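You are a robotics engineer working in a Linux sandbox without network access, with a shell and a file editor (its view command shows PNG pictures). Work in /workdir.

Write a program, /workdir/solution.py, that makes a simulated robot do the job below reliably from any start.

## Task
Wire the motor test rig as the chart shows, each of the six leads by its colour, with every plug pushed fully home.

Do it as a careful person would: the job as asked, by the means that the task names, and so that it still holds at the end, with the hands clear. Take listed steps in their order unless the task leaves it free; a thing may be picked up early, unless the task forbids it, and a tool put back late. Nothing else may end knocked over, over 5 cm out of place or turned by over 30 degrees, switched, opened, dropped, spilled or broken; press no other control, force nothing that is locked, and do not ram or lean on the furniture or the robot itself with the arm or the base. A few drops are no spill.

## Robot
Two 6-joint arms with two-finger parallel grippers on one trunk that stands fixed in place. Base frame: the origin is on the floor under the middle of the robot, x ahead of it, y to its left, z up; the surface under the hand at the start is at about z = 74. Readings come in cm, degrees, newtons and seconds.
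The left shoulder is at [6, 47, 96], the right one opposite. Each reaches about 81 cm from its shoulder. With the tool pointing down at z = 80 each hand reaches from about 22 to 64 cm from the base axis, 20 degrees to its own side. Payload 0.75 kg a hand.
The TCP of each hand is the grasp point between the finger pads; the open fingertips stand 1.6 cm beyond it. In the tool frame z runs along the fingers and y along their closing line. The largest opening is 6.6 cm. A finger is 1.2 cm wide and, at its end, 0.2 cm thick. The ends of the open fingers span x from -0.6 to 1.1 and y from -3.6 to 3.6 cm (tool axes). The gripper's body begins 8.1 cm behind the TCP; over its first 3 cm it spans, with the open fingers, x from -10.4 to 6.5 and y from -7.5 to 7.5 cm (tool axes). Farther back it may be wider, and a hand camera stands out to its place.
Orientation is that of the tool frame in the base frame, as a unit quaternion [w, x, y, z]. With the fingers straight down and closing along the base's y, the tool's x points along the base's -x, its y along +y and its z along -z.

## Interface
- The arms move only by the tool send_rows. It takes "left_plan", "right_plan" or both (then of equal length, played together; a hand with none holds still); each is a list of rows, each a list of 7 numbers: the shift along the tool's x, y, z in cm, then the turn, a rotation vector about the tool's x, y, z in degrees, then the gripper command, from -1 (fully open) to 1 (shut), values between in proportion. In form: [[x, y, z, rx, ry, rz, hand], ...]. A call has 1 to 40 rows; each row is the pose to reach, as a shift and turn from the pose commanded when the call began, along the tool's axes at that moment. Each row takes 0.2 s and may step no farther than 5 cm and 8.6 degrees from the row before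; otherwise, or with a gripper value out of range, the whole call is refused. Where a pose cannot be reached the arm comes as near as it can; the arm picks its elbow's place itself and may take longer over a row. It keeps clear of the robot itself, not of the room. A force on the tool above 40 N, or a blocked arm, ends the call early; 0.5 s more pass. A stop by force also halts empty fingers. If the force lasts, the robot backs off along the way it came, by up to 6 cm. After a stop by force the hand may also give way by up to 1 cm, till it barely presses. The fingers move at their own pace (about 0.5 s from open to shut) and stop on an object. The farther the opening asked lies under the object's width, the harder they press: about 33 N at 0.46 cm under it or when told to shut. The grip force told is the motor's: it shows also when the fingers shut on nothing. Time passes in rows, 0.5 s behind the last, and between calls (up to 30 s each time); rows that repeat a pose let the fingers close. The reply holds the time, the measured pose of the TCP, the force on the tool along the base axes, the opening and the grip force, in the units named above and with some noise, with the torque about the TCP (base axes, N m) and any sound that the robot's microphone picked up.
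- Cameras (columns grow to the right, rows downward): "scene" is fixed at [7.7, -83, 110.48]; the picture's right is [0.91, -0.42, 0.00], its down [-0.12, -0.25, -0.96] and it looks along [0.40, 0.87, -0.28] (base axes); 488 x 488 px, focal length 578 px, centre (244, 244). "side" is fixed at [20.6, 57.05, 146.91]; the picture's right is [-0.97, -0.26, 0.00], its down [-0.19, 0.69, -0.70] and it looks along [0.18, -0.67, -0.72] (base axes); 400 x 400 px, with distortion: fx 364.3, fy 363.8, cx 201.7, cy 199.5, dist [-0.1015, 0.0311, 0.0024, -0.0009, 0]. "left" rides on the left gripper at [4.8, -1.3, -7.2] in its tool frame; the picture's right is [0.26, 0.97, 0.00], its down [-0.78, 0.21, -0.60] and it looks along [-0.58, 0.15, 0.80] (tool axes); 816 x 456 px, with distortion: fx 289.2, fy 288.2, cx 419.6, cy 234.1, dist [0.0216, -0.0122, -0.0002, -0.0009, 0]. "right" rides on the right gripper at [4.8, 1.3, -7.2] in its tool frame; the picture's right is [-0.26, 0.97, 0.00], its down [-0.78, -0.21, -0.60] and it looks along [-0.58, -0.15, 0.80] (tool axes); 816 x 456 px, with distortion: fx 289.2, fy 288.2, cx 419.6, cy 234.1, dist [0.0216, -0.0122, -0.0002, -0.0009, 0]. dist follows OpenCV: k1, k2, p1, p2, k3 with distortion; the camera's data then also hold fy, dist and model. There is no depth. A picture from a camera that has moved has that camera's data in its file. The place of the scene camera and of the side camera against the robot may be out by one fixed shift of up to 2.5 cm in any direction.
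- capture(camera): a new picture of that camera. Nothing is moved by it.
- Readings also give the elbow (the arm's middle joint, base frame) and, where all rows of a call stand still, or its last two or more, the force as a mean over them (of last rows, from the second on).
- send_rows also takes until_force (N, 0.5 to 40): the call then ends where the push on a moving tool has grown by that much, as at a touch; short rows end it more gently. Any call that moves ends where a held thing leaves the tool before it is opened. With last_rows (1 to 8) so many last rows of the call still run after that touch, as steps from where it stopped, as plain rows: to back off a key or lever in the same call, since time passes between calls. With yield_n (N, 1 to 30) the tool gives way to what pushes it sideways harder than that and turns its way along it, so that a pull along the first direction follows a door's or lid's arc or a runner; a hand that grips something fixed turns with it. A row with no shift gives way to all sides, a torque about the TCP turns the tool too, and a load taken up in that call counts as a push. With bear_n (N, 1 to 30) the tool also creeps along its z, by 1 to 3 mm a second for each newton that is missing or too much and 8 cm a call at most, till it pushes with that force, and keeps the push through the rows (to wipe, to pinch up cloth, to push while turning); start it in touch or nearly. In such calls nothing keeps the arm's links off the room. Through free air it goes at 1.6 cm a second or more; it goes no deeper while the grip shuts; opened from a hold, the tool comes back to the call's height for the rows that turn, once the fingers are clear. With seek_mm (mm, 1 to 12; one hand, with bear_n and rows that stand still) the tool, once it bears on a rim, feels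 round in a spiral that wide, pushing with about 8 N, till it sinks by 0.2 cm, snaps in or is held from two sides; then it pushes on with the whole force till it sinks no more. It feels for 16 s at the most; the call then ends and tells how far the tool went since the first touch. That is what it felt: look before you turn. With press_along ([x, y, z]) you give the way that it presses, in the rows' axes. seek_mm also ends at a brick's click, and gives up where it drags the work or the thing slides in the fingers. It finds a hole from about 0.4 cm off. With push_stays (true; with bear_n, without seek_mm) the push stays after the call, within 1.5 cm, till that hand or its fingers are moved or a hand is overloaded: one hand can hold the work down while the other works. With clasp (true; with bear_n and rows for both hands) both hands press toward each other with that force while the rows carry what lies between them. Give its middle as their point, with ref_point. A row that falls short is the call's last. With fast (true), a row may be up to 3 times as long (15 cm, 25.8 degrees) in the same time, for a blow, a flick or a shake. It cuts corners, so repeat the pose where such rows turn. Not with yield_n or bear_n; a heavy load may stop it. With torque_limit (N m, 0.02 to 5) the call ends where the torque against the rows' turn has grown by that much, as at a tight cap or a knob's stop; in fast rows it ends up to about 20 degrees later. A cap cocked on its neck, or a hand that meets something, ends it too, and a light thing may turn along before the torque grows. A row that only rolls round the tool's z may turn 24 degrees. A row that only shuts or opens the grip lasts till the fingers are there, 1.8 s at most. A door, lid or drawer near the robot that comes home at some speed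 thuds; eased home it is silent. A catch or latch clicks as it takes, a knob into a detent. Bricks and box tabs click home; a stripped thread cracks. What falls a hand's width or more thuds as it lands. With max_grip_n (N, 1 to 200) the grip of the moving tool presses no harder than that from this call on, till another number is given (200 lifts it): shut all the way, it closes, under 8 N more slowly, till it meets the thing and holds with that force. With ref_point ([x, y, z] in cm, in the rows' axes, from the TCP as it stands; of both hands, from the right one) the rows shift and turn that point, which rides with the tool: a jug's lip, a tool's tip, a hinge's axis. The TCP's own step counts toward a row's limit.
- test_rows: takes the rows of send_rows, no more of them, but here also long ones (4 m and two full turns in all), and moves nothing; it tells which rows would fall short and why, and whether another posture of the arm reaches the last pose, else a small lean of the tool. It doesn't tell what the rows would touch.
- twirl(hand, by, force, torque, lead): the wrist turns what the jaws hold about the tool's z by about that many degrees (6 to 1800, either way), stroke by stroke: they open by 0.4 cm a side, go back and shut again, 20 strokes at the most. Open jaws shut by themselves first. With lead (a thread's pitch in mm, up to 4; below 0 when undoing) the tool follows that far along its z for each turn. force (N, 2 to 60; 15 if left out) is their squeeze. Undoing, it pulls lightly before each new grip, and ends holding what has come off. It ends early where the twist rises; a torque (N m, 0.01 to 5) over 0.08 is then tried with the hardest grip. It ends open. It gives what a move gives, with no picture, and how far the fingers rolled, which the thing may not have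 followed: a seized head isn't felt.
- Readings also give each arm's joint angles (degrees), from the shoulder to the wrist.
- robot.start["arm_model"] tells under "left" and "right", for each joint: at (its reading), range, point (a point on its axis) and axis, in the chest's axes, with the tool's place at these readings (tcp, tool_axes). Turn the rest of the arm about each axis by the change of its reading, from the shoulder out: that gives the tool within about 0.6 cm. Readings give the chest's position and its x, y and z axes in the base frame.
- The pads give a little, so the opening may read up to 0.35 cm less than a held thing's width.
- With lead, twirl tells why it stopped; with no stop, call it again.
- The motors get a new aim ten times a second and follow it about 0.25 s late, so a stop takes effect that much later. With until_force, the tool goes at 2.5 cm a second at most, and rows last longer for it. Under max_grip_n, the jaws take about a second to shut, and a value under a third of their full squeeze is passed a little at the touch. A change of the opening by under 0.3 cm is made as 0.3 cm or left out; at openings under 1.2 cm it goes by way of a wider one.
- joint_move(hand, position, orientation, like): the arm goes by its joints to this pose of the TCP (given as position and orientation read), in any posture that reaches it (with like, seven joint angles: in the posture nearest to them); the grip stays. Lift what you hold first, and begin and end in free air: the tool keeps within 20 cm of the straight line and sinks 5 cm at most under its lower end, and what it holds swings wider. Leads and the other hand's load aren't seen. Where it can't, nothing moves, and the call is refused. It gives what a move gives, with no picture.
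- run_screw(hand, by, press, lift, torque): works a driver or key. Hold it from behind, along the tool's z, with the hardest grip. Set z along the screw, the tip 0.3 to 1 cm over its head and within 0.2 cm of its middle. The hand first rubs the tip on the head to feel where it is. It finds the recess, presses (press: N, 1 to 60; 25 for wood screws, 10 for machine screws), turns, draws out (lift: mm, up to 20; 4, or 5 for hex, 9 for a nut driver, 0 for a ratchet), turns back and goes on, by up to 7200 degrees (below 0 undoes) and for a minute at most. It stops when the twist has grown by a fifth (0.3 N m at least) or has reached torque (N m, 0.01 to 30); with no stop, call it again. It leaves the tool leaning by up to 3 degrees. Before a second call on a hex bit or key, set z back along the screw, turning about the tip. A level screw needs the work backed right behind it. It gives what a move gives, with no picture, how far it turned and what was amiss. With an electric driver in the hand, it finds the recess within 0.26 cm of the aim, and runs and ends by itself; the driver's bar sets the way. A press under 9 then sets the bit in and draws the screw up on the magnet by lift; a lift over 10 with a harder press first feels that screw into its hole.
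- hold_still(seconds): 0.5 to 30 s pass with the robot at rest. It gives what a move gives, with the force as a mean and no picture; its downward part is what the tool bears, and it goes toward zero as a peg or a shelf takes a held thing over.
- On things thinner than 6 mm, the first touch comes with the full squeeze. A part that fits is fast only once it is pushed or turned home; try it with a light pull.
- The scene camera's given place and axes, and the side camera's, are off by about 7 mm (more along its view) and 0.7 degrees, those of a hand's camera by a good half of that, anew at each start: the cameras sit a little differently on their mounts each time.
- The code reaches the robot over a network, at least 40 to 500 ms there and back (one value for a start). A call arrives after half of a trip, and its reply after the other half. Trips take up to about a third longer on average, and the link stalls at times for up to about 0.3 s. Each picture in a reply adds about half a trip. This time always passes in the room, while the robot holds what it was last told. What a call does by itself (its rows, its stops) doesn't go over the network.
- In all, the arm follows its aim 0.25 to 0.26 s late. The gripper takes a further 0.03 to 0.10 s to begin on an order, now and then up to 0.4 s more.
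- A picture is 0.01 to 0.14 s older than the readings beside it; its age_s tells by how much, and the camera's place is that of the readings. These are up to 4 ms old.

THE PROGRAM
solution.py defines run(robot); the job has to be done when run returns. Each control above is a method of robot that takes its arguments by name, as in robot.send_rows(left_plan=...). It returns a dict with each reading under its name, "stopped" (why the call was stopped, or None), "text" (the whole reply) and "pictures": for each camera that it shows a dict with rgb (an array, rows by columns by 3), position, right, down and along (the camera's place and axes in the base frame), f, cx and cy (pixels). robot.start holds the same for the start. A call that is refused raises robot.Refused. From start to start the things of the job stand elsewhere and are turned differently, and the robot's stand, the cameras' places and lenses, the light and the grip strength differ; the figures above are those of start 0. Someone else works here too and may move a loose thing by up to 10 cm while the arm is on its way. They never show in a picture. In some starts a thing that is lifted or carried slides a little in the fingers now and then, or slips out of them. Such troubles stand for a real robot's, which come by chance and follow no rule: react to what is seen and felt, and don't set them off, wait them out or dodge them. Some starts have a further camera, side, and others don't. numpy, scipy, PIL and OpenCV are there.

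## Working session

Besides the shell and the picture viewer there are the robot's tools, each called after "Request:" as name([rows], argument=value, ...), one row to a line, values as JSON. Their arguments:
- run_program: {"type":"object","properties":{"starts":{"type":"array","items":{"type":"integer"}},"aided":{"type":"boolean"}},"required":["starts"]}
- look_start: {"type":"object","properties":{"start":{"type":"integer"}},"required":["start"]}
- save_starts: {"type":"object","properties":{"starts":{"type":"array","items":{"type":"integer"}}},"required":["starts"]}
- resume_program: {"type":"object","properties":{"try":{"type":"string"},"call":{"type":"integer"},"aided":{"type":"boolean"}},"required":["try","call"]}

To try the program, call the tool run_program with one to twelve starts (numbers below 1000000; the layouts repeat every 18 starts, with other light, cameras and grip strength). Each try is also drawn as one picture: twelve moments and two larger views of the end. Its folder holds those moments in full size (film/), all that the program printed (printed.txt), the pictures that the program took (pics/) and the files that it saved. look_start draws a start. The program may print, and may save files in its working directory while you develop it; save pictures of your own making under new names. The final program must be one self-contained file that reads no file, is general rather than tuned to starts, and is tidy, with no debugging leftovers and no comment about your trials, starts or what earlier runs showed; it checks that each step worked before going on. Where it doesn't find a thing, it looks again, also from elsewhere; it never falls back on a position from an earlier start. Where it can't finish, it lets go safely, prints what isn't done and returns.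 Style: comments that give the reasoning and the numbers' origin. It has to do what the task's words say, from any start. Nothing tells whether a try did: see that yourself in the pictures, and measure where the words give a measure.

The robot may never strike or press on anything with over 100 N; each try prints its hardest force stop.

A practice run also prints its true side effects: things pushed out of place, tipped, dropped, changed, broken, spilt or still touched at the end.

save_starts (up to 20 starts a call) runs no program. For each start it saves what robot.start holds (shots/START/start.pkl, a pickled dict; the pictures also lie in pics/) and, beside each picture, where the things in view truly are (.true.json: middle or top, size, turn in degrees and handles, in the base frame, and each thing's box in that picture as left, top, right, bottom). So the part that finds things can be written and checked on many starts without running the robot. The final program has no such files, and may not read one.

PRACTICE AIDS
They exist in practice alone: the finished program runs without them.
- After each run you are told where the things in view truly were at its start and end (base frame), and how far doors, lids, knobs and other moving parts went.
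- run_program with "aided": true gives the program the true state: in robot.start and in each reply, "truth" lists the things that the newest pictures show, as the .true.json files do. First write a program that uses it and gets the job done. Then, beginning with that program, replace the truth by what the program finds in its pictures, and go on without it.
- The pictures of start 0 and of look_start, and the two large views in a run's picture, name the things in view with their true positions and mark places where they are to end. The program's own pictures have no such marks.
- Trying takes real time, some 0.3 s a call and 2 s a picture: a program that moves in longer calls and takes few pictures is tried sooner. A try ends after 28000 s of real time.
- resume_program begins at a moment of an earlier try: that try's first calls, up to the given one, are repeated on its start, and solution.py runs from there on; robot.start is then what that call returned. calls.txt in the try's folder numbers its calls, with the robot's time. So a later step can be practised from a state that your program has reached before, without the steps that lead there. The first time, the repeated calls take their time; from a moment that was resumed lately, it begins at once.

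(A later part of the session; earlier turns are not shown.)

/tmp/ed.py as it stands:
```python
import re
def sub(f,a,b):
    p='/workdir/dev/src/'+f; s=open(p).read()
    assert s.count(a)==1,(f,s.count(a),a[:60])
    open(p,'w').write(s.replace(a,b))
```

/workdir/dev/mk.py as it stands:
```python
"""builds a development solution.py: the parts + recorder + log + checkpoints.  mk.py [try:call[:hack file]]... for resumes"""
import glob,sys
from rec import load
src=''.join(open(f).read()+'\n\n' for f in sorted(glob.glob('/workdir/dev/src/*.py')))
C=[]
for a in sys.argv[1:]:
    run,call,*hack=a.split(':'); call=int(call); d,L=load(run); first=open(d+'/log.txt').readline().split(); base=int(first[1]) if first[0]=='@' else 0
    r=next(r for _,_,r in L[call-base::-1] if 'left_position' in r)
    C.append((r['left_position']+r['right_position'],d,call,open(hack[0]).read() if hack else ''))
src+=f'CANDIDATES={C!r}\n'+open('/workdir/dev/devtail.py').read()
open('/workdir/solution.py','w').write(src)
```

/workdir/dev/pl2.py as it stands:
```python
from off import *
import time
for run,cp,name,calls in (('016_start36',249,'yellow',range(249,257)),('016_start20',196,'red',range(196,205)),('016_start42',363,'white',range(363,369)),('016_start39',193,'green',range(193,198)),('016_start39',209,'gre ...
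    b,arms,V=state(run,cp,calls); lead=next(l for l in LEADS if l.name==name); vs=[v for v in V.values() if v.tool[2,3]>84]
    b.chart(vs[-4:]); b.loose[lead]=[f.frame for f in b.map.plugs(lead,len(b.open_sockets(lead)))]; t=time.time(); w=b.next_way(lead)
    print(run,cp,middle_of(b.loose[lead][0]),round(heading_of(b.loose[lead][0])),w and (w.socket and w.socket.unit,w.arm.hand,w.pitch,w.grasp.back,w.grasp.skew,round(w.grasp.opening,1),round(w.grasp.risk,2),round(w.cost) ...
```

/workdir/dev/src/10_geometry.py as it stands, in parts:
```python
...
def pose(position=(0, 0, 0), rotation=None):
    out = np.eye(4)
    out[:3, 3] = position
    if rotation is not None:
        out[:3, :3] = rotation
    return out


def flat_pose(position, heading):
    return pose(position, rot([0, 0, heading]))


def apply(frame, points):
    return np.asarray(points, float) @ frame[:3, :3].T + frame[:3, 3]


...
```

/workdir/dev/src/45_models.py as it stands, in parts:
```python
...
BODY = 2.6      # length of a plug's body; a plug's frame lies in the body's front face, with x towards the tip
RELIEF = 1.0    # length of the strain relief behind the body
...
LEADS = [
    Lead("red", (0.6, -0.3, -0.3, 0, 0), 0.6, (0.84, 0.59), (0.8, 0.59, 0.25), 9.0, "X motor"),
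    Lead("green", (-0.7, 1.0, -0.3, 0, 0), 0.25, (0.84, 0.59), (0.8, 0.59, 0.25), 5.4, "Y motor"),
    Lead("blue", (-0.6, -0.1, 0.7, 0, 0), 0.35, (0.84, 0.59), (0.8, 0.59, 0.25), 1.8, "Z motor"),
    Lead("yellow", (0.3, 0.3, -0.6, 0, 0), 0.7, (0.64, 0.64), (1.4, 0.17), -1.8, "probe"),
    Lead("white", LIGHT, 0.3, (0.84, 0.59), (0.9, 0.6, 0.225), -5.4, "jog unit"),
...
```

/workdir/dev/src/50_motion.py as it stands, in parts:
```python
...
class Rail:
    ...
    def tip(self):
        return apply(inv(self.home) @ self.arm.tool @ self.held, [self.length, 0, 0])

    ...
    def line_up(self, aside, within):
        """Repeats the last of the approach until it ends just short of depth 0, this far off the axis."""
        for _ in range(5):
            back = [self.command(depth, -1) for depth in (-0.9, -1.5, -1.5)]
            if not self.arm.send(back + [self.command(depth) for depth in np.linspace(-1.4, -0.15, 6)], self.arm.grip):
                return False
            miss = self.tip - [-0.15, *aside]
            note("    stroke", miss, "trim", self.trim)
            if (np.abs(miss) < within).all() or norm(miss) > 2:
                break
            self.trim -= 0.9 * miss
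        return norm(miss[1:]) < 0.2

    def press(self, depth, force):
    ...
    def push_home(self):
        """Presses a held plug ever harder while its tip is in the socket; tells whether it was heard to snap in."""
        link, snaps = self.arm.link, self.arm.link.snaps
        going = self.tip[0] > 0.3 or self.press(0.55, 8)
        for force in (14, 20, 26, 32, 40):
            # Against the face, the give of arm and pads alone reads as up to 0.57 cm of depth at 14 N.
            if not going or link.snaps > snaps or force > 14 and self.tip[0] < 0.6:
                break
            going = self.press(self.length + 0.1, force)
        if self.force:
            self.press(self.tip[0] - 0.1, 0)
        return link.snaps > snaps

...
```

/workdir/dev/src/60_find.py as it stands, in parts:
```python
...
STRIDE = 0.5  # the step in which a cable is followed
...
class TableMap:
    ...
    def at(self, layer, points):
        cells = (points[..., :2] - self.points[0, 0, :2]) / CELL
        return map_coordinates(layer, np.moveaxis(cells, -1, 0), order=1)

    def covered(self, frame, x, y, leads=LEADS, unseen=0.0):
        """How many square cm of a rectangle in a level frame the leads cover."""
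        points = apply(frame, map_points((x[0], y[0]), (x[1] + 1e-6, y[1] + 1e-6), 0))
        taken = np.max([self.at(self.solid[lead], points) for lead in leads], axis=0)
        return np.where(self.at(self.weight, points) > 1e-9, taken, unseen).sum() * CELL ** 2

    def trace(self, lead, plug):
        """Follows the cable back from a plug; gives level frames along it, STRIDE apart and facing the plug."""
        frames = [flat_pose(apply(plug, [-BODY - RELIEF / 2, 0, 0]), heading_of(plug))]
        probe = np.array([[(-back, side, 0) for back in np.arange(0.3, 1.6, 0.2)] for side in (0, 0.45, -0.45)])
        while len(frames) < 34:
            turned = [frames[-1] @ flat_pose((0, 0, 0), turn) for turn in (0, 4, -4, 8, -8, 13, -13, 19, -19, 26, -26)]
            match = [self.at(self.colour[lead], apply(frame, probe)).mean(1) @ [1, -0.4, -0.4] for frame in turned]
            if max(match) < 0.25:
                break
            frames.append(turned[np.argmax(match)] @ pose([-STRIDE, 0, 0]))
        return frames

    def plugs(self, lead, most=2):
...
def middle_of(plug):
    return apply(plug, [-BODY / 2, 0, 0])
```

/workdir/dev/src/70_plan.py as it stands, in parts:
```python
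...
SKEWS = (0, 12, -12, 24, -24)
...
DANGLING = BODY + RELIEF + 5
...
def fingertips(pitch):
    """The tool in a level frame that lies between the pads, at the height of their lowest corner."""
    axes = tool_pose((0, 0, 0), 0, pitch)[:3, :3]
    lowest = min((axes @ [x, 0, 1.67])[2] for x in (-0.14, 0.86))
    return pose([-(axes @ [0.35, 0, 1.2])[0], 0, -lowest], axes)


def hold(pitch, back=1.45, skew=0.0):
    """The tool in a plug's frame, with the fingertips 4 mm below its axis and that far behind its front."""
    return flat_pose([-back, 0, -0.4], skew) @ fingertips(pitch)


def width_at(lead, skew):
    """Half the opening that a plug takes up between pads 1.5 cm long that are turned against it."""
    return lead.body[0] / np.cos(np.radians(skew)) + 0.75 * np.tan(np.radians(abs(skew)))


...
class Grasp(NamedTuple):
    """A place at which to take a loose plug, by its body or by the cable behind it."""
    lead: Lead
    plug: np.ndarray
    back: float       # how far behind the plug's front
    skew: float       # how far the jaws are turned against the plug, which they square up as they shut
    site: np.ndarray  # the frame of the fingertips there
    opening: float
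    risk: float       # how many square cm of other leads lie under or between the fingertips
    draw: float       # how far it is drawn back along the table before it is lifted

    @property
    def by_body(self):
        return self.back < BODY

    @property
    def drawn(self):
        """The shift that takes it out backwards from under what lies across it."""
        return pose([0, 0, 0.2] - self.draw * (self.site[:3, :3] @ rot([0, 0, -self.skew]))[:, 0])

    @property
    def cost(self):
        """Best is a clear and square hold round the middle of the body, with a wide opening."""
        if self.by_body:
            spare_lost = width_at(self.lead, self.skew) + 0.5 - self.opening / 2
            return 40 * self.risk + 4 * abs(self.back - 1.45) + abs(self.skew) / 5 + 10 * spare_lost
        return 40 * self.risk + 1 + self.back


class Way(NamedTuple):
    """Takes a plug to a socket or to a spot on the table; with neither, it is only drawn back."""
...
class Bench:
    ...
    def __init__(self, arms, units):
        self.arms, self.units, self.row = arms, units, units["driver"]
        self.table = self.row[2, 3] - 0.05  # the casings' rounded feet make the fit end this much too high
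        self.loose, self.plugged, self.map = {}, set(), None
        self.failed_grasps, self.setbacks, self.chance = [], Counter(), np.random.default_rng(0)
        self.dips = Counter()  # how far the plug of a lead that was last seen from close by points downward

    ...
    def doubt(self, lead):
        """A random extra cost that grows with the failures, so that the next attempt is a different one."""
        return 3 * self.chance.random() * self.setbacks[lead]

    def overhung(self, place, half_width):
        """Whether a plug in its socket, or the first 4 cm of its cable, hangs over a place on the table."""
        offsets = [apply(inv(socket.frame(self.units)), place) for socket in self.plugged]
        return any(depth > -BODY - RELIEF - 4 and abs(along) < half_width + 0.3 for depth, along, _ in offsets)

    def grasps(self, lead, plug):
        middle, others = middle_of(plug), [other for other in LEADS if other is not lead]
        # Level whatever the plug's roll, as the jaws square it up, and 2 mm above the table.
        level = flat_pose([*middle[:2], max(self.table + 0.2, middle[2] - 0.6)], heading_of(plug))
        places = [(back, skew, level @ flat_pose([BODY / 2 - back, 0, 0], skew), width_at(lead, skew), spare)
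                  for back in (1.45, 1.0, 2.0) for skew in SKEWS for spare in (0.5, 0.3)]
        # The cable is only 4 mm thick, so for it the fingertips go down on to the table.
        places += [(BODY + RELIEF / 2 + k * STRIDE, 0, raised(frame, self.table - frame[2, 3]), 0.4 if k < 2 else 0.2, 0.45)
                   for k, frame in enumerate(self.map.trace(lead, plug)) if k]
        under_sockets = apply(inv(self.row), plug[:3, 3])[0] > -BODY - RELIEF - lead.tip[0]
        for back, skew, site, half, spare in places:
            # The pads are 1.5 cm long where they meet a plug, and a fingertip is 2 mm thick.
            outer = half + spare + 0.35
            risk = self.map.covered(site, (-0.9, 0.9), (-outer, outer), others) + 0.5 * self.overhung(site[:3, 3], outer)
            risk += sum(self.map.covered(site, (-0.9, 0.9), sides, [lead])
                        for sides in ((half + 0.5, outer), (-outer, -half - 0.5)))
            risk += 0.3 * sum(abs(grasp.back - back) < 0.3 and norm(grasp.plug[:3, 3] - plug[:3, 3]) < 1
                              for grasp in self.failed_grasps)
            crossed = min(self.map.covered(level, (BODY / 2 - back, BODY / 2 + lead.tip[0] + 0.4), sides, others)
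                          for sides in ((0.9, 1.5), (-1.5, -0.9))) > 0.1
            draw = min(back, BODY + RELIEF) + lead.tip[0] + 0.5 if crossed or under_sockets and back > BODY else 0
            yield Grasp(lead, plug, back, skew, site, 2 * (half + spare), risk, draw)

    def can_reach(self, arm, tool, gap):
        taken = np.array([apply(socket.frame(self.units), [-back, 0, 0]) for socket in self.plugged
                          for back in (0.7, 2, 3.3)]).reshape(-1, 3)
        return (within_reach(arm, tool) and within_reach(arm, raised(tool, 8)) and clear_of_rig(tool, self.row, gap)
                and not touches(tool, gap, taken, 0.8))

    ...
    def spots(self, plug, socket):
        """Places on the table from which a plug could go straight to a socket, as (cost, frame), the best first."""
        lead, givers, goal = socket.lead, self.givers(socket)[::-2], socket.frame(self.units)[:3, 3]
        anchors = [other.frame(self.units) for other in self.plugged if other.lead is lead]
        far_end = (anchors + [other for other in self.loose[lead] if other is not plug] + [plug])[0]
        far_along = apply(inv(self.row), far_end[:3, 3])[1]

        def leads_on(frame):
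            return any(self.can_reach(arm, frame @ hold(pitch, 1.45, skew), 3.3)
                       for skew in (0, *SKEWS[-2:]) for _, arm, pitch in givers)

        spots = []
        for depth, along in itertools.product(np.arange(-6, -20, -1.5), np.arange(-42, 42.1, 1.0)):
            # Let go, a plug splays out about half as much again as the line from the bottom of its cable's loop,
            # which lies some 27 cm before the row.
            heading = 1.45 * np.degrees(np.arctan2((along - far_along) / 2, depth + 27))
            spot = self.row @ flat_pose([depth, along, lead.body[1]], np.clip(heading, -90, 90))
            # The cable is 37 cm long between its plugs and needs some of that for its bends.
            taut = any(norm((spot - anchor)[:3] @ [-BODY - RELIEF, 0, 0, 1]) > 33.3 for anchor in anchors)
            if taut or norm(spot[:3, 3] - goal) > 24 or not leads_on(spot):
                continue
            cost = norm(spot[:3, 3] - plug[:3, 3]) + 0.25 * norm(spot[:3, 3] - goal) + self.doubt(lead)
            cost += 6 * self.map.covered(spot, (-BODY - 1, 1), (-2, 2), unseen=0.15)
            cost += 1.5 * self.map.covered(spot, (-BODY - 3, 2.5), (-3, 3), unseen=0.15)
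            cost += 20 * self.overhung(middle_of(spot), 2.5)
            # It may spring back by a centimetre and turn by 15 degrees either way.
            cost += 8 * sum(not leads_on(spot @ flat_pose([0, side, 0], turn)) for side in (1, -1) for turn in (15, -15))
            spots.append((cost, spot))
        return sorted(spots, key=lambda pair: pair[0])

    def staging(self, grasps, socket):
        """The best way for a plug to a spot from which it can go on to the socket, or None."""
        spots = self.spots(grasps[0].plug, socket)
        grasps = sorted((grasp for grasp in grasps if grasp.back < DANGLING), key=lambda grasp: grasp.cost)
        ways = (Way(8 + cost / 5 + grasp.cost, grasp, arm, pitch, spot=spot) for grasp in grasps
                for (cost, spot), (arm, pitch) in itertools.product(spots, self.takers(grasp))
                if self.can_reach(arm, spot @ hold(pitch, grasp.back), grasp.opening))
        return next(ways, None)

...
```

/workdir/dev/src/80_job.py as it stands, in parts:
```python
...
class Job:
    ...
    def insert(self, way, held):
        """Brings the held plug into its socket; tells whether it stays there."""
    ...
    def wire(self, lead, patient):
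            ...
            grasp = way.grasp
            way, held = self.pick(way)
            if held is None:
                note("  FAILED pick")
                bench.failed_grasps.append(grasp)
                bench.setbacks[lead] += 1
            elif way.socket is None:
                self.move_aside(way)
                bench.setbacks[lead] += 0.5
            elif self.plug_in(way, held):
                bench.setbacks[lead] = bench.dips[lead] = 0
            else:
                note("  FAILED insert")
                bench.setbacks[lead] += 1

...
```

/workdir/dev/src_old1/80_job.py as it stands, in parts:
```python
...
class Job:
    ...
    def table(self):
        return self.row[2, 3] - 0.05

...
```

```bash
cd /workdir/dev; cat > /tmp/e4.py <<'E'
import sys; sys.path.insert(0,'/tmp')
from ed import sub
f='50_motion.py'
sub(f,'''        for _ in range(5):
            back =''','''        for gain in (0.9, 0.6, 0.5, 0.5, 0):
            back =''')
sub(f,'''            if (np.abs(miss) < within).all() or norm(miss) > 2:
                break
            self.trim -= 0.9 * miss
        return norm(miss[1:]) < 0.2
''','''            # In free air a stroke misses by 6 mm at most; by more, it has met something.
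            if (np.abs(miss) < within).all() or norm(miss) > 0.8:
                break
            self.trim -= gain * miss
        return norm(miss) < 0.5 and norm(miss[1:]) < 0.25
''')
sub(f,'''        for force in (14, 20, 26, 32, 40):
            # Against the face, the give of arm and pads alone reads as up to 0.57 cm of depth at 14 N.
            if not going or link.snaps > snaps or force > 14 and self.tip[0] < 0.6:
''','''        for force in (14, 20, 26, 32):
            # Against the face, the give of arm and pads alone reads as up to 0.57 cm of depth at 14 N.
            # Well beyond the tip's length, it is the plug that gives way in the fingers.
            if not going or link.snaps > snaps or force > 14 and not 0.6 < self.tip[0] < self.length + 0.35:
''')
f='60_find.py'
sub(f,'''        while len(frames) < 34:
            turned = [frames[-1] @ flat_pose((0, 0, 0), turn) for turn in (0, 4, -4, 8, -8, 13, -13, 19, -19, 26, -26)]
            match = [self.at(self.colour[lead], apply(frame, probe)).mean(1) @ [1, -0.4, -0.4] for frame in turned]
            if max(match) < 0.25:
                break
            frames.append(turned[np.argmax(match)] @ pose([-STRIDE, 0, 0]))
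        return frames
''','''        seen = 1
        # Where other leads hide it, the cable is taken to run straight on for up to 2.5 cm.
        while len(frames) < min(34, seen + 6):
            turned = [frames[-1] @ flat_pose((0, 0, 0), turn) for turn in (0, 4, -4, 8, -8, 13, -13, 19, -19, 26, -26)]
            match = [self.at(self.colour[lead], apply(frame, probe)).mean(1) @ [1, -0.4, -0.4] for frame in turned]
            frames.append(turned[np.argmax(match) if max(match) > 0.25 else 0] @ pose([-STRIDE, 0, 0]))
            seen = len(frames) if max(match) > 0.25 else seen
        return frames[:seen]
''')
f='70_plan.py'
sub(f,'''        self.failed_grasps, self.setbacks, self.chance = [], Counter(), np.random.default_rng(0)
''','''        self.failed_grasps, self.chance = [], np.random.default_rng(0)
        self.setbacks, self.moves = Counter(), Counter()  # of each lead, since a plug of it last went in
''')
sub(f,'''    def grasps(self, lead, plug):
        middle, others = middle_of(plug), [other for other in LEADS if other is not lead]
''','''    def risk(self, lead, site, half_opening):
        """How many square cm of other leads lie under or between the fingertips; they count double where they hang."""
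        # The pads are 1.5 cm long where they meet a plug, and a fingertip is 2 mm thick.
        outer = half_opening + 0.35
        if self.overhung(site[:3, 3], outer):
            return np.inf  # pressing down there would lever a plug out of its socket
        area = self.map.covered(site, (-0.85, 0.85), (-outer, outer), [other for other in LEADS if other is not lead])
        return area * (2 if self.overhung(site[:3, 3], 6, 7.5) else 1)

    def grasps(self, lead, plug):
        middle, others = middle_of(plug), [other for other in LEADS if other is not lead]
''')
sub(f,'''    def overhung(self, place, half_width):
        """Whether a plug in its socket, or the first 4 cm of its cable, hangs over a place on the table."""
''','''    def overhung(self, place, half_width, length=4.0):
        """Whether a plug in its socket, or the first length of its cable, hangs over a place on the table."""
''')
sub(f,'''depth > -BODY - RELIEF - 4 and''','''depth > -BODY - RELIEF - length and''')
sub(f,'''            # The pads are 1.5 cm long where they meet a plug, and a fingertip is 2 mm thick.
            outer = half + spare + 0.35
            risk = self.map.covered(site, (-0.9, 0.9), (-outer, outer), others) + 0.5 * self.overhung(site[:3, 3], outer)
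            risk += sum(self.map.covered(site, (-0.9, 0.9), sides, [lead])
                        for sides in ((half + 0.5, outer), (-outer, -half - 0.5)))
''','''            risk = self.risk(lead, site, half + spare)
            if risk > 1.5:
                continue
            risk += sum(self.map.covered(site, (-0.85, 0.85), sorted(side * (half + np.array([0.5, spare + 0.35]))), [lead])
                        for side in (1, -1))
''')
sub(f,'''        def leads_on(frame):
            return any(self.can_reach(arm, frame @ hold(pitch, 1.45, skew), 3.3)
                       for skew in (0, *SKEWS[-2:]) for _, arm, pitch in givers)
''','''        def prospect(frame):
            """What the grasp would cost that takes the plug on from there, 25 at most."""
            best = 25
            for skew in SKEWS:
                site = frame @ flat_pose([-1.45, 0, -0.4], skew)
                if abs(skew) / 5 < best and any(self.can_reach(arm, site @ fingertips(pitch), 3.3) for _, arm, pitch in givers):
                    best = min(best, abs(skew) / 5 + 40 * self.risk(lead, site, width_at(lead, skew) + 0.4))
            return best
''')
sub(f,'''            if taut or norm(spot[:3, 3] - goal) > 24 or not leads_on(spot):
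                continue
            cost = norm(spot[:3, 3] - plug[:3, 3]) + 0.25 * norm(spot[:3, 3] - goal) + self.doubt(lead)
            cost += 6 * self.map.covered(spot, (-BODY - 1, 1), (-2, 2), unseen=0.15)
            cost += 1.5 * self.map.covered(spot, (-BODY - 3, 2.5), (-3, 3), unseen=0.15)
            cost += 20 * self.overhung(middle_of(spot), 2.5)
            # It may spring back by a centimetre and turn by 15 degrees either way.
            cost += 8 * sum(not leads_on(spot @ flat_pose([0, side, 0], turn)) for side in (1, -1) for turn in (15, -15))
            spots.append((cost, spot))
''','''            if taut or norm(spot[:3, 3] - goal) > 24 or prospect(spot) == 25:
                continue
            cost = norm(spot[:3, 3] - plug[:3, 3]) + 0.25 * norm(spot[:3, 3] - goal) + self.doubt(lead)
            cost += 5 * self.map.covered(spot, (-BODY - 1, 1), (-1.5, 1.5), unseen=0.15)
            cost += self.map.covered(spot, (-BODY - 3, 2.5), (-3, 3), unseen=0.15)
            # It may spring back or aside by most of a centimetre, and turn by 12 degrees.
            cost += 0.5 * sum(prospect(spot @ flat_pose([back, side, 0], turn))
                              for back, side, turn in ((0, 0.7, 12), (0, -0.7, -12), (-0.8, 0.4, -8), (-0.8, -0.4, 8)))
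            spots.append((cost, spot))
''')
sub(f,'''        spots = self.spots(grasps[0].plug, socket)
        grasps = sorted((grasp for grasp in grasps if grasp.back < DANGLING), key=lambda grasp: grasp.cost)
        ways = (Way(8 + cost / 5 + grasp.cost, grasp, arm, pitch, spot=spot) for grasp in grasps
''','''        grasps = sorted((grasp for grasp in grasps if grasp.back < DANGLING), key=lambda grasp: grasp.cost)
        spots = grasps and self.spots(grasps[0].plug, socket)
        # The more often it has been moved to no avail, the more readily a cramped grasp is risked instead.
        ways = (Way(8 + 5 * self.moves[socket.lead] + cost / 5 + grasp.cost, grasp, arm, pitch, spot=spot) for grasp in grasps
''')
sub(f,'''    risk: float       # how many square cm of other leads lie under or between the fingertips
''','''    risk: float       # how many square cm of cable are in the way of the fingertips
''')
f='80_job.py'
sub(f,'''                bench.setbacks[lead] += 0.5
''','''                bench.moves[lead] += 1
''')
sub(f,'''bench.setbacks[lead] = bench.dips[lead] = 0''','''bench.setbacks[lead] = bench.moves[lead] = bench.dips[lead] = 0''')
sub('70_plan.py','''        return 3 * self.chance.random() * self.setbacks[lead]''','''        return 3 * self.chance.random() * (self.setbacks[lead] + 0.5 * self.moves[lead])''')
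E
python /tmp/e4.py; sed -i "s/('016_start49',191,'green',range(191,197)))/('016_start49',191,'green',range(191,197)),('017_start39',231,'green',range(231,235)),('017_start39',245,'green',range(245,249)),('018_start36',267,'yellow',range(277,283)),('018_start36',298,'yellow',range(298,302)),('018_start36',308,'yellow',range(308,314)))/" pl2.py; OMP_NUM_THREADS=1 python pl2.py
```

```text
016_start36 249 [49.69 -5.89 74.66] -64 (None, 'left', 20, 11.6, 0, 1.6, np.float32(0.0), 33, None) 3.2
016_start20 196 [51.34  2.61 74.79] -10 (None, 'left', 20, 3.6, 0, 1.7, np.float32(0.0), 16, (array([46.28, -7.88]), -42)) 1.9
016_start42 363 [ 44.52 -31.82  74.47] 15 ('driver', 'right', 15, 1.45, 0, np.float64(2.3), np.float32(0.01), 6, None) 0.1
016_start39 193 [48.21 19.96 74.28] 19 (None, 'left', 40, 1.45, 0, np.float64(2.7), np.float32(0.0), 20, (array([ 47.86, -10.93]), -63)) 0.7
016_start39 209 [40.82 -7.37 74.44] -82 (None, 'right', 20, 1.0, 0, np.float64(2.7), np.float32(0.0), 18, (array([37.35, -8.98]), -90)) 0.6
016_start33 156 [48.67  3.36 74.46] -26 (None, 'left', 40, 1.45, 0, np.float64(2.7), np.float32(0.02), 15, (array([ 40.36, -15.19]), -81)) 0.8
016_start49 191 [50.32 17.57 73.77] 16 (None, 'left', 10, 5.1, 0, 1.3, np.float32(0.01), 24, (array([36.25, -8.03]), -90)) 1.1
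017_start39 231 [38.93 -7.48 74.44] -91 (None, 'right', 20, 1.45, 0, np.float64(2.7), np.float32(0.0), 16, (array([ 43.36, -10.95]), -75)) 0.6
017_start39 245 [42.91 -9.25 74.4 ] -83 ('driver', 'right', 30, 1.45, 12, np.float64(2.6), np.float32(0.19), 17, None) 0.6
018_start36 267 [48.96  3.05 74.63] -13 (None, 'left', 10, 9.1, 0, 1.6, np.float32(0.0), 32, None) 3.0
018_start36 298 [48.9   3.76 74.61] -13 (None, 'left', 10, 10.6, 0, 1.6, np.float32(0.37), 48, None) 0.0
018_start36 308 [44.69  7.47 74.57] 14 (None, 'right', 30, 4.1, 0, 1.3, np.float32(0.0), 15, (array([44.09,  2.62]), 47)) 2.7
```

```bash
cd /workdir/dev; python mk.py; python -c "import ast;ast.parse(open('/workdir/solution.py').read())"
```

```text
(no output)
```

Request:
run_program(starts=[54,55,58,59,60,61,62,65,66,68,70,71])

```text
start 54: the program ran to its end; ended at 859 s after 533 calls; force stops 0; side effects: none; picture: runs/020_start54/film.png
truly, at the start (base frame, cm): red lead middle [28.5, 16.4, 74.3]; red plug middle [40.5, 16.6, 74.6], turned -103.0 degrees; red plug middle [39.3, 11.1, 74.6], turned -103.0 degrees; green lead middle [31.8, 25.3, 74.3]; green plug middle [43.6, 27.2, 74.6], turned -94.0 degrees; green plug middle [43.2, 21.6, 74.6], turned -94.0 degrees; blue lead middle [34.4, -3.6, 74.5]; blue plug middle [43.2, 4.6, 74.6], turned -64.0 degrees; blue plug middle [45.7, -0.1, 74.6], turned -57.0 degrees; yellow lead middle [33.6, -7.5, 74.5]; yellow plug middle [46.1, -9.4, 74.6], turned -112.0 degrees; yellow plug middle [43.0, -14.6, 74.6], turned -108.0 degrees; white lead middle [32.7, -15.5, 74.3]; white plug middle [43.7, -20.1, 74.6], turned -126.0 degrees; white plug middle [40.4, -24.6, 74.6], turned -126.0 degrees; black lead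 middle [32.4, -33.3, 74.3]
truly, at the end (base frame, cm): red lead middle [39.2, 12.4, 75.8]; red plug middle [50.1, 20.5, 78.0], turned -90.0 degrees; red plug middle [50.1, 4.0, 78.0], turned -90.0 degrees; green lead middle [41.3, 14.1, 76.7]; green plug middle [50.1, 28.5, 78.0], turned -88.0 degrees; green plug middle [50.1, 0.4, 78.0], turned -91.0 degrees; blue lead middle [41.8, -0.1, 76.3]; blue plug middle [50.0, 12.4, 78.0], turned -86.0 degrees; blue plug middle [50.1, -3.2, 78.0], turned -90.0 degrees; yellow lead middle [40.5, -10.7, 76.1]; yellow plug middle [50.4, -6.8, 78.0], turned -91.0 degrees; yellow plug middle [50.4, -22.0, 78.0], turned -90.0 degrees; white lead middle [39.6, -20.6, 75.9]; white plug middle [50.1, -10.5, 77.9], turned -89.0 degrees; white plug middle [50.1, -30.5, 78.0], turned -91.0 degrees; black lead middle [40.7, -27.2, 76.4]

start 55: the program ran to its end; ended at 616 s after 385 calls; force stops 0; side effects: none; picture: runs/020_start55/film.png
truly, at the start (base frame, cm): red lead middle [26.6, 10.7, 74.4]; red plug middle [38.7, 13.7, 74.6], turned -84.0 degrees; red plug middle [37.6, 8.8, 74.6], turned -85.0 degrees; green lead middle [27.9, 33.0, 74.3]; green plug middle [39.5, 30.0, 74.6], turned -118.0 degrees; green plug middle [36.9, 25.1, 74.6], turned -118.0 degrees; blue lead middle [28.4, 3.7, 74.4]; blue plug middle [40.2, 1.6, 74.6], turned -112.0 degrees; blue plug middle [38.0, -3.6, 74.6], turned -113.0 degrees; yellow lead middle [33.6, -8.1, 74.3]; yellow plug middle [45.4, -3.8, 74.6], turned -99.0 degrees; yellow plug middle [44.5, -9.3, 74.6], turned -99.0 degrees; white lead middle [31.6, -29.3, 74.4]; white plug middle [41.1, -21.7, 74.6], turned -65.0 degrees; white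 plug middle [43.0, -26.4, 74.6], turned -62.0 degrees; black lead middle [33.9, -32.3, 74.4]
truly, at the end (base frame, cm): red lead middle [40.7, 9.0, 79.3]; red plug middle [50.1, 20.5, 78.0], turned -90.0 degrees; red plug middle [50.1, 4.0, 78.0], turned -90.0 degrees; green lead middle [41.2, 14.7, 76.4]; green plug middle [50.1, 28.5, 78.0], turned -89.0 degrees; green plug middle [50.1, 0.4, 78.0], turned -91.0 degrees; blue lead middle [39.1, 4.8, 75.9]; blue plug middle [50.1, 12.5, 78.0], turned -90.0 degrees; blue plug middle [50.1, -3.2, 78.0], turned -91.0 degrees; yellow lead middle [39.6, -16.1, 76.0]; yellow plug middle [50.4, -6.8, 78.0], turned -90.0 degrees; yellow plug middle [50.4, -22.0, 78.0], turned -90.0 degrees; white lead middle [39.6, -20.7, 75.8]; white plug middle [50.1, -10.4, 78.0], turned -90.0 degrees; white plug middle [50.1, -30.5, 78.0], turned -90.0 degrees; black lead middle [40.7, -27.1, 76.3]

start 58: the program ran to its end; ended at 640 s after 387 calls; force stops 0; side effects: none; picture: runs/020_start58/film.png
truly, at the start (base frame, cm): red lead middle [28.8, 14.5, 74.3]; red plug middle [40.3, 17.7, 74.6], turned -88.0 degrees; red plug middle [40.5, 12.1, 74.6], turned -88.0 degrees; green lead middle [28.7, 27.7, 74.3]; green plug middle [40.4, 29.8, 74.6], turned -93.0 degrees; green plug middle [40.1, 24.2, 74.6], turned -93.0 degrees; blue lead middle [30.7, 3.7, 74.3]; blue plug middle [42.4, 1.2, 74.6], turned -115.0 degrees; blue plug middle [40.0, -3.8, 74.6], turned -115.0 degrees; yellow lead middle [29.3, -13.5, 74.3]; yellow plug middle [41.1, -10.4, 74.6], turned -89.0 degrees; yellow plug middle [41.3, -16.0, 74.6], turned -89.0 degrees; white lead middle [26.8, -29.4, 74.3]; white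 plug middle [36.1, -21.7, 74.6], turned -64.0 degrees; white plug middle [38.5, -26.8, 74.6], turned -64.0 degrees; black lead middle [30.4, -36.8, 74.3]
truly, at the end (base frame, cm): red lead middle [39.2, 12.3, 75.9]; red plug middle [50.1, 20.5, 78.0], turned -90.0 degrees; red plug middle [50.1, 4.0, 78.0], turned -90.0 degrees; green lead middle [41.1, 14.5, 76.6]; green plug middle [50.1, 28.5, 78.0], turned -89.0 degrees; green plug middle [50.1, 0.4, 78.0], turned -91.0 degrees; blue lead middle [39.1, 4.7, 76.0]; blue plug middle [50.1, 12.5, 78.0], turned -90.0 degrees; blue plug middle [50.1, -3.2, 78.0], turned -90.0 degrees; yellow lead middle [39.1, -14.2, 75.9]; yellow plug middle [50.4, -6.8, 78.0], turned -90.0 degrees; yellow plug middle [50.4, -22.0, 78.0], turned -90.0 degrees; white lead middle [39.6, -20.2, 76.0]; white plug middle [50.1, -10.4, 77.9], turned -90.0 degrees; white plug middle [50.1, -30.5, 78.0], turned -90.0 degrees; black lead middle [40.8, -27.2, 76.2]

start 59: the program ran to its end; ended at 627 s after 397 calls; force stops 1, the hardest at 40 N; side effects: none; picture: runs/020_start59/film.png
truly, at the start (base frame, cm): red lead middle [28.4, 7.6, 74.3]; red plug middle [40.1, 10.2, 74.6], turned -91.0 degrees; red plug middle [40.0, 4.6, 74.6], turned -91.0 degrees; green lead middle [31.4, 19.9, 74.3]; green plug middle [43.4, 20.2, 74.6], turned -102.0 degrees; green plug middle [42.2, 14.7, 74.6], turned -102.0 degrees; blue lead middle [32.7, -9.0, 74.3]; blue plug middle [42.6, -2.2, 74.6], turned -69.0 degrees; blue plug middle [44.6, -7.4, 74.6], turned -69.0 degrees; yellow lead middle [31.6, -18.2, 74.3]; yellow plug middle [43.4, -15.0, 74.6], turned -88.0 degrees; yellow plug middle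 [43.6, -20.6, 74.6], turned -88.0 degrees; white lead middle [33.3, -28.1, 74.3]; white plug middle [45.3, -26.8, 74.6], turned -97.0 degrees; white plug middle [44.6, -32.4, 74.6], turned -97.0 degrees; black lead middle [26.3, -47.0, 74.3]
truly, at the end (base frame, cm): red lead middle [39.2, 7.4, 75.9]; red plug middle [50.1, 15.5, 78.0], turned -90.0 degrees; red plug middle [50.1, -1.0, 78.0], turned -91.0 degrees; green lead middle [41.1, 9.5, 76.7]; green plug middle [50.1, 23.5, 78.0], turned -90.0 degrees; green plug middle [50.1, -4.6, 78.0], turned -90.0 degrees; blue lead middle [39.1, -0.3, 76.0]; blue plug middle [50.1, 7.5, 78.0], turned -90.0 degrees; blue plug middle [50.1, -8.2, 78.0], turned -90.0 degrees; yellow lead middle [39.1, -19.3, 75.9]; yellow plug middle [50.4, -11.8, 78.0], turned -90.0 degrees; yellow plug middle [50.4, -27.0, 78.0], turned -90.0 degrees; white lead middle [39.6, -25.6, 75.8]; white plug middle [50.1, -15.5, 77.9], turned -88.0 degrees; white plug middle [50.1, -35.4, 78.0], turned -91.0 degrees; black lead middle [40.8, -32.1, 76.2]

start 60: the program ran to its end; ended at 840 s after 508 calls; force stops 0; side effects: none; picture: runs/020_start60/film.png
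truly, at the start (base frame, cm): red lead middle [33.7, 1.9, 74.3]; red plug middle [45.6, 1.0, 74.6], turned -108.0 degrees; red plug middle [43.9, -4.3, 74.6], turned -108.0 degrees; green lead middle [35.0, 19.1, 74.3]; green plug middle [46.7, 17.0, 74.6], turned -113.0 degrees; green plug middle [44.5, 11.8, 74.6], turned -113.0 degrees; blue lead middle [34.3, -14.8, 74.3]; blue plug middle [45.8, -11.6, 74.6], turned -88.0 degrees; blue plug middle [46.0, -17.2, 74.6], turned -88.0 degrees; yellow lead middle [32.2, -26.4, 74.3]; yellow plug middle [43.8, -22.5, 74.6], turned -85.0 degrees; yellow plug middle [44.3, -28.0, 74.6], turned -85.0 degrees; white lead middle [33.9, -35.3, 75.7]; white plug middle [45.1, -32.8, 74.8], turned -150.0 degrees; white plug middle [45.4, -37.8, 74.8], turned -14.0 degrees; black lead middle [34.1, -40.3, 74.4]
truly, at the end (base frame, cm): red lead middle [39.2, -2.8, 75.9]; red plug middle [50.1, 5.5, 78.0], turned -89.0 degrees; red plug middle [50.1, -11.0, 78.0], turned -91.0 degrees; green lead middle [41.1, -0.5, 76.5]; green plug middle [50.1, 13.5, 78.0], turned -89.0 degrees; green plug middle [50.1, -14.6, 78.0], turned -90.0 degrees; blue lead middle [39.1, -10.2, 75.9]; blue plug middle [50.1, -2.5, 78.0], turned -90.0 degrees; blue plug middle [50.1, -18.2, 78.0], turned -90.0 degrees; yellow lead middle [39.7, -30.5, 76.0]; yellow plug middle [50.4, -21.8, 78.0], turned -90.0 degrees; yellow plug middle [50.4, -37.0, 78.0], turned -90.0 degrees; white lead middle [42.0, -36.1, 76.5]; white plug middle [50.1, -25.4, 78.0], turned 91.0 degrees; white plug middle [50.1, -45.5, 78.0], turned 90.0 degrees; black lead middle [40.7, -41.9, 76.2]

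start 61: the program ran to its end; ended at 688 s after 423 calls; force stops 0; side effects: none; picture: runs/020_start61/film.png
truly, at the start (base frame, cm): red lead middle [32.2, 7.6, 74.3]; red plug middle [43.5, 11.5, 74.6], turned -84.0 degrees; red plug middle [44.0, 5.9, 74.6], turned -84.0 degrees; green lead middle [29.5, 20.9, 74.3]; green plug middle [41.4, 21.7, 74.6], turned -99.0 degrees; green plug middle [40.5, 16.2, 74.6], turned -99.0 degrees; blue lead middle [33.6, -5.3, 74.3]; blue plug middle [45.1, -1.7, 74.6], turned -86.0 degrees; blue plug middle [45.4, -7.3, 74.6], turned -86.0 degrees; yellow lead middle [26.4, -15.8, 74.4]; yellow plug middle [37.9, -11.0, 74.6], turned -77.0 degrees; yellow plug middle [38.3, -16.2, 74.7], turned -77.0 degrees; white lead middle [31.8, -22.8, 74.4]; white plug middle [43.7, -23.7, 74.6], turned -106.0 degrees; white plug middle [42.0, -29.0, 74.6], turned -109.0 degrees; black lead middle [32.9, -40.1, 74.3]
truly, at the end (base frame, cm): red lead middle [39.2, 7.4, 75.9]; red plug middle [50.1, 15.5, 78.0], turned -90.0 degrees; red plug middle [50.1, -1.0, 78.0], turned -90.0 degrees; green lead middle [41.1, 9.5, 76.6]; green plug middle [50.1, 23.5, 78.0], turned -89.0 degrees; green plug middle [50.1, -4.6, 78.0], turned -90.0 degrees; blue lead middle [39.1, -0.3, 75.9]; blue plug middle [50.1, 7.5, 78.0], turned -90.0 degrees; blue plug middle [50.1, -8.2, 78.0], turned -91.0 degrees; yellow lead middle [39.1, -19.3, 75.9]; yellow plug middle [50.4, -11.8, 78.0], turned -90.0 degrees; yellow plug middle [50.3, -27.0, 78.0], turned -90.0 degrees; white lead middle [39.6, -25.3, 76.1]; white plug middle [50.1, -15.4, 78.0], turned -90.0 degrees; white plug middle [50.1, -35.5, 78.0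], turned -90.0 degrees; black lead middle [40.8, -32.1, 76.2]

start 62: the program ran to its end; ended at 580 s after 372 calls; force stops 0; side effects: none; picture: runs/020_start62/film.png
truly, at the start (base frame, cm): red lead middle [28.2, 10.9, 74.3]; red plug middle [38.5, 17.1, 74.6], turned -73.0 degrees; red plug middle [40.2, 11.7, 74.6], turned -73.0 degrees; green lead middle [29.8, 28.2, 74.3]; green plug middle [41.7, 28.8, 74.6], turned -101.0 degrees; green plug middle [40.7, 23.3, 74.6], turned -101.0 degrees; blue lead middle [26.9, 0.2, 74.4]; blue plug middle [38.5, 3.8, 74.6], turned -87.0 degrees; blue plug middle [38.5, -2.0, 74.6], turned -84.0 degrees; yellow lead middle [31.7, -4.9, 74.3]; yellow plug middle [43.7, -7.1, 74.6], turned -114.0 degrees; yellow plug middle [41.5, -12.2, 74.6], turned -114.0 degrees; white lead middle [30.8, -24.9, 74.3]; white plug middle [41.4, -19.1, 74.6], turned -75.0 degrees; white plug middle [42.8, -24.5, 74.6], turned -75.0 degrees; black lead middle [26.8, -32.6, 74.3]
truly, at the end (base frame, cm): red lead middle [39.2, 12.4, 75.9]; red plug middle [50.1, 20.5, 78.0], turned -90.0 degrees; red plug middle [50.1, 4.0, 78.0], turned -90.0 degrees; green lead middle [41.1, 14.4, 76.6]; green plug middle [50.1, 28.5, 78.0], turned -89.0 degrees; green plug middle [50.1, 0.4, 77.9], turned -90.0 degrees; blue lead middle [39.1, 4.7, 75.9]; blue plug middle [50.1, 12.5, 78.0], turned -90.0 degrees; blue plug middle [50.1, -3.2, 78.0], turned -90.0 degrees; yellow lead middle [39.1, -14.4, 76.0]; yellow plug middle [50.4, -6.8, 78.0], turned -90.0 degrees; yellow plug middle [50.4, -22.0, 78.0], turned -90.0 degrees; white lead middle [39.6, -20.5, 75.9]; white plug middle [50.1, -10.4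, 78.0], turned -90.0 degrees; white plug middle [50.1, -30.5, 78.0], turned -91.0 degrees; black lead middle [40.8, -27.1, 76.4]

start 65: the program ran to its end; ended at 673 s after 388 calls; force stops 0; side effects: none; picture: runs/020_start65/film.png
truly, at the start (base frame, cm): red lead middle [31.3, 3.7, 74.3]; red plug middle [39.1, 12.8, 74.6], turned -54.0 degrees; red plug middle [42.4, 8.3, 74.6], turned -56.0 degrees; green lead middle [27.7, 18.0, 74.3]; green plug middle [36.6, 26.0, 74.6], turned -61.0 degrees; green plug middle [39.3, 21.1, 74.6], turned -61.0 degrees; blue lead middle [27.2, -5.3, 74.5]; blue plug middle [38.1, 0.9, 74.6], turned -69.0 degrees; blue plug middle [37.9, -3.4, 74.6], turned -61.0 degrees; yellow lead middle [35.0, -8.1, 74.3]; yellow plug middle [47.0, -7.4, 74.6], turned -104.0 degrees; yellow plug middle [46.3, -13.0, 74.6], turned -102.0 degrees; white lead middle [28.9, -24.2, 74.3]; white plug middle [40.5, -21.0, 74.6], turned -88.0 degrees; white plug middle [40.7, -26.6, 74.6], turned -88.0 degrees; black lead middle [28.4, -36.3, 74.3]
truly, at the end (base frame, cm): red lead middle [39.2, 12.4, 75.8]; red plug middle [50.1, 20.5, 78.0], turned -90.0 degrees; red plug middle [50.1, 4.0, 78.0], turned -90.0 degrees; green lead middle [41.1, 14.5, 76.7]; green plug middle [50.1, 28.5, 78.0], turned -89.0 degrees; green plug middle [50.1, 0.4, 78.0], turned -90.0 degrees; blue lead middle [39.1, 4.6, 76.0]; blue plug middle [50.1, 12.5, 78.0], turned -88.0 degrees; blue plug middle [50.1, -3.2, 78.0], turned -90.0 degrees; yellow lead middle [39.1, -14.4, 75.9]; yellow plug middle [50.4, -6.8, 78.0], turned -90.0 degrees; yellow plug middle [50.4, -22.0, 78.0], turned -90.0 degrees; white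 lead middle [39.6, -20.5, 76.0]; white plug middle [50.1, -10.4, 78.0], turned -90.0 degrees; white plug middle [50.1, -30.5, 78.0], turned -90.0 degrees; black lead middle [40.8, -27.1, 76.2]

start 66: the program ran to its end; ended at 670 s after 377 calls; force stops 0; side effects: none; picture: runs/020_start66/film.png
truly, at the start (base frame, cm): red lead middle [29.4, 17.6, 74.3]; red plug middle [41.3, 18.6, 74.6], turned -99.0 degrees; red plug middle [40.5, 13.0, 74.6], turned -99.0 degrees; green lead middle [33.7, 39.5, 74.3]; green plug middle [45.2, 36.1, 74.6], turned -120.0 degrees; green plug middle [42.4, 31.3, 74.6], turned -120.0 degrees; blue lead middle [29.6, 6.4, 74.3]; blue plug middle [41.4, 8.4, 74.6], turned -94.0 degrees; blue plug middle [41.0, 2.8, 74.6], turned -94.0 degrees; yellow lead middle [30.8, -6.6, 74.3]; yellow plug middle [42.4, -2.8, 74.6], turned -83.0 degrees; yellow plug middle [42.9, -8.0, 74.6], turned -93.0 degrees; white lead middle [27.5, -12.1, 74.4]; white plug middle [39.2, -12.3, 74.6], turned -107.0 degrees; white plug middle [38.2, -18.1, 74.6], turned -110.0 degrees; black lead middle [33.8, -34.8, 74.3]
truly, at the end (base frame, cm): red lead middle [39.5, 18.9, 76.1]; red plug middle [50.1, 25.5, 78.0], turned -90.0 degrees; red plug middle [50.1, 9.0, 78.0], turned -90.0 degrees; green lead middle [41.2, 18.9, 76.4]; green plug middle [50.1, 33.5, 78.0], turned -90.0 degrees; green plug middle [50.1, 5.4, 78.0], turned -91.0 degrees; blue lead middle [39.1, 10.0, 76.0]; blue plug middle [50.1, 17.5, 78.0], turned -90.0 degrees; blue plug middle [50.1, 1.8, 78.0], turned -90.0 degrees; yellow lead middle [39.1, -9.3, 75.9]; yellow plug middle [50.4, -1.8, 78.0], turned -90.0 degrees; yellow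 plug middle [50.4, -17.0, 78.0], turned -90.0 degrees; white lead middle [39.6, -15.6, 75.9]; white plug middle [50.1, -5.4, 78.0], turned -90.0 degrees; white plug middle [50.1, -25.5, 78.0], turned -90.0 degrees; black lead middle [40.7, -22.3, 76.3]

start 68: the program ran to its end; ended at 704 s after 388 calls; force stops 0; side effects: none; picture: runs/020_start68/film.png
truly, at the start (base frame, cm): red lead middle [26.7, 5.4, 74.3]; red plug middle [38.0, 9.4, 74.6], turned -82.0 degrees; red plug middle [38.5, 3.8, 74.6], turned -83.0 degrees; green lead middle [32.8, 23.3, 74.3]; green plug middle [44.0, 19.2, 74.6], turned -123.0 degrees; green plug middle [41.0, 14.6, 74.6], turned -123.0 degrees; blue lead middle [31.8, 0.9, 74.3]; blue plug middle [43.6, -0.2, 74.6], turned -105.0 degrees; blue plug middle [42.4, -4.9, 74.6], turned -109.0 degrees; yellow lead middle [32.1, -25.5, 74.3]; yellow plug middle [43.2, -20.4, 74.6], turned -78.0 degrees; yellow plug middle [44.3, -26.0, 74.6], turned -79.0 degrees; white lead middle [27.1, -30.1, 74.4]; white plug middle [37.7, -25.0, 74.6], turned -80.0 degrees; white plug middle [39.3, -30.5, 74.6], turned -77.0 degrees; black lead middle [29.5, -38.5, 74.3]
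truly, at the end (base frame, cm): red lead middle [39.2, 7.3, 75.8]; red plug middle [50.1, 15.5, 78.0], turned -89.0 degrees; red plug middle [50.1, -1.0, 78.0], turned -91.0 degrees; green lead middle [41.1, 9.5, 76.6]; green plug middle [50.1, 23.5, 78.0], turned -90.0 degrees; green plug middle [50.1, -4.6, 78.0], turned -91.0 degrees; blue lead middle [39.1, -0.4, 75.9]; blue plug middle [50.1, 7.5, 78.0], turned -90.0 degrees; blue plug middle [50.1, -8.2, 78.0], turned -90.0 degrees; yellow lead middle [39.1, -19.3, 75.9]; yellow plug middle [50.4, -11.8, 78.0], turned -90.0 degrees; yellow plug middle [50.4, -27.0, 78.0], turned -90.0 degrees; white lead middle [39.6, -25.4, 76.0]; white plug middle [50.1, -15.4, 78.0], turned -89.0 degrees; white plug middle [50.1, -35.5, 78.0], turned -91.0 degrees; black lead middle [40.8, -32.2, 76.3]

start 70: the program ran to its end; ended at 592 s after 377 calls; force stops 0; side effects: none; picture: runs/020_start70/film.png
truly, at the start (base frame, cm): red lead middle [33.4, 6.8, 74.3]; red plug middle [45.0, 9.6, 74.6], turned -90.0 degrees; red plug middle [45.0, 4.0, 74.6], turned -90.0 degrees; green lead middle [29.0, 15.1, 74.3]; green plug middle [40.5, 18.5, 74.6], turned -87.0 degrees; green plug middle [40.8, 12.9, 74.6], turned -87.0 degrees; blue lead middle [30.2, -5.0, 74.3]; blue plug middle [42.0, -3.0, 74.6], turned -94.0 degrees; blue plug middle [41.6, -8.6, 74.6], turned -94.0 degrees; yellow lead middle [27.7, -17.6, 74.4]; yellow plug middle [39.0, -12.7, 74.6], turned -78.0 degrees; yellow plug middle [39.8, -18.3, 74.7], turned -81.0 degrees; white lead middle [29.5, -21.6, 74.3]; white plug middle [41.7, -22.8, 74.6], turned -109.0 degrees; white plug middle [39.4, -28.1, 74.6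], turned -105.0 degrees; black lead middle [32.0, -38.7, 74.3]
truly, at the end (base frame, cm): red lead middle [39.2, 7.6, 75.9]; red plug middle [50.1, 15.5, 78.0], turned -90.0 degrees; red plug middle [50.1, -1.0, 78.0], turned -90.0 degrees; green lead middle [41.1, 9.4, 76.6]; green plug middle [50.1, 23.5, 78.0], turned -89.0 degrees; green plug middle [50.1, -4.6, 78.0], turned -89.0 degrees; blue lead middle [39.1, -0.4, 76.0]; blue plug middle [50.1, 7.5, 78.0], turned -90.0 degrees; blue plug middle [50.1, -8.2, 78.0], turned -90.0 degrees; yellow lead middle [39.1, -19.5, 76.0]; yellow plug middle [50.4, -11.8, 78.0], turned -90.0 degrees; yellow plug middle [50.4, -27.0, 78.0], turned -90.0 degrees; white lead middle [39.6, -25.4, 75.8]; white plug middle [50.1, -15.5, 77.9], turned -89.0 degrees; white plug middle [50.1, -35.5, 77.9], turned -91.0 degrees; black lead middle [40.8, -32.1, 76.4]

start 71: the program ran to its end; ended at 609 s after 402 calls; force stops 0; side effects: none; picture: runs/020_start71/film.png
truly, at the start (base frame, cm): red lead middle [26.9, 12.5, 74.3]; red plug middle [38.9, 12.0, 74.6], turned -105.0 degrees; red plug middle [37.4, 6.6, 74.6], turned -107.0 degrees; green lead middle [26.7, 24.9, 74.3]; green plug middle [38.7, 23.8, 74.6], turned -109.0 degrees; green plug middle [36.9, 18.5, 74.6], turned -109.0 degrees; blue lead middle [33.5, 5.7, 74.3]; blue plug middle [45.1, 8.4, 74.6], turned -90.0 degrees; blue plug middle [45.1, 2.8, 74.6], turned -90.0 degrees; yellow lead middle [34.5, -16.0, 74.3]; yellow plug middle [46.6, -14.1, 74.6], turned -95.0 degrees; yellow plug middle [46.1, -19.7, 74.6], turned -95.0 degrees; white lead middle [28.4, -30.9, 74.3]; white plug middle [39.3, -25.9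, 74.6], turned -79.0 degrees; white plug middle [40.4, -31.4, 74.6], turned -79.0 degrees; black lead middle [31.7, -44.0, 74.3]
truly, at the end (base frame, cm): red lead middle [39.2, 7.4, 75.9]; red plug middle [50.1, 15.5, 78.0], turned -89.0 degrees; red plug middle [50.1, -1.0, 77.9], turned -91.0 degrees; green lead middle [41.1, 9.4, 76.7]; green plug middle [50.0, 23.4, 78.1], turned -89.0 degrees; green plug middle [50.1, -4.6, 78.0], turned -90.0 degrees; blue lead middle [39.1, -0.3, 75.9]; blue plug middle [50.1, 7.5, 78.0], turned -89.0 degrees; blue plug middle [50.1, -8.2, 78.0], turned -91.0 degrees; yellow lead middle [39.1, -19.4, 75.9]; yellow plug middle [50.4, -11.8, 78.0], turned -90.0 degrees; yellow plug middle [50.4, -27.0, 78.0], turned -90.0 degrees; white lead middle [39.6, -25.6, 76.0]; white plug middle [50.1, -15.5, 77.9], turned -89.0 degrees; white plug middle [50.1, -35.5, 78.0], turned -90.0 degrees; black lead middle [40.8, -32.3, 76.3]
```

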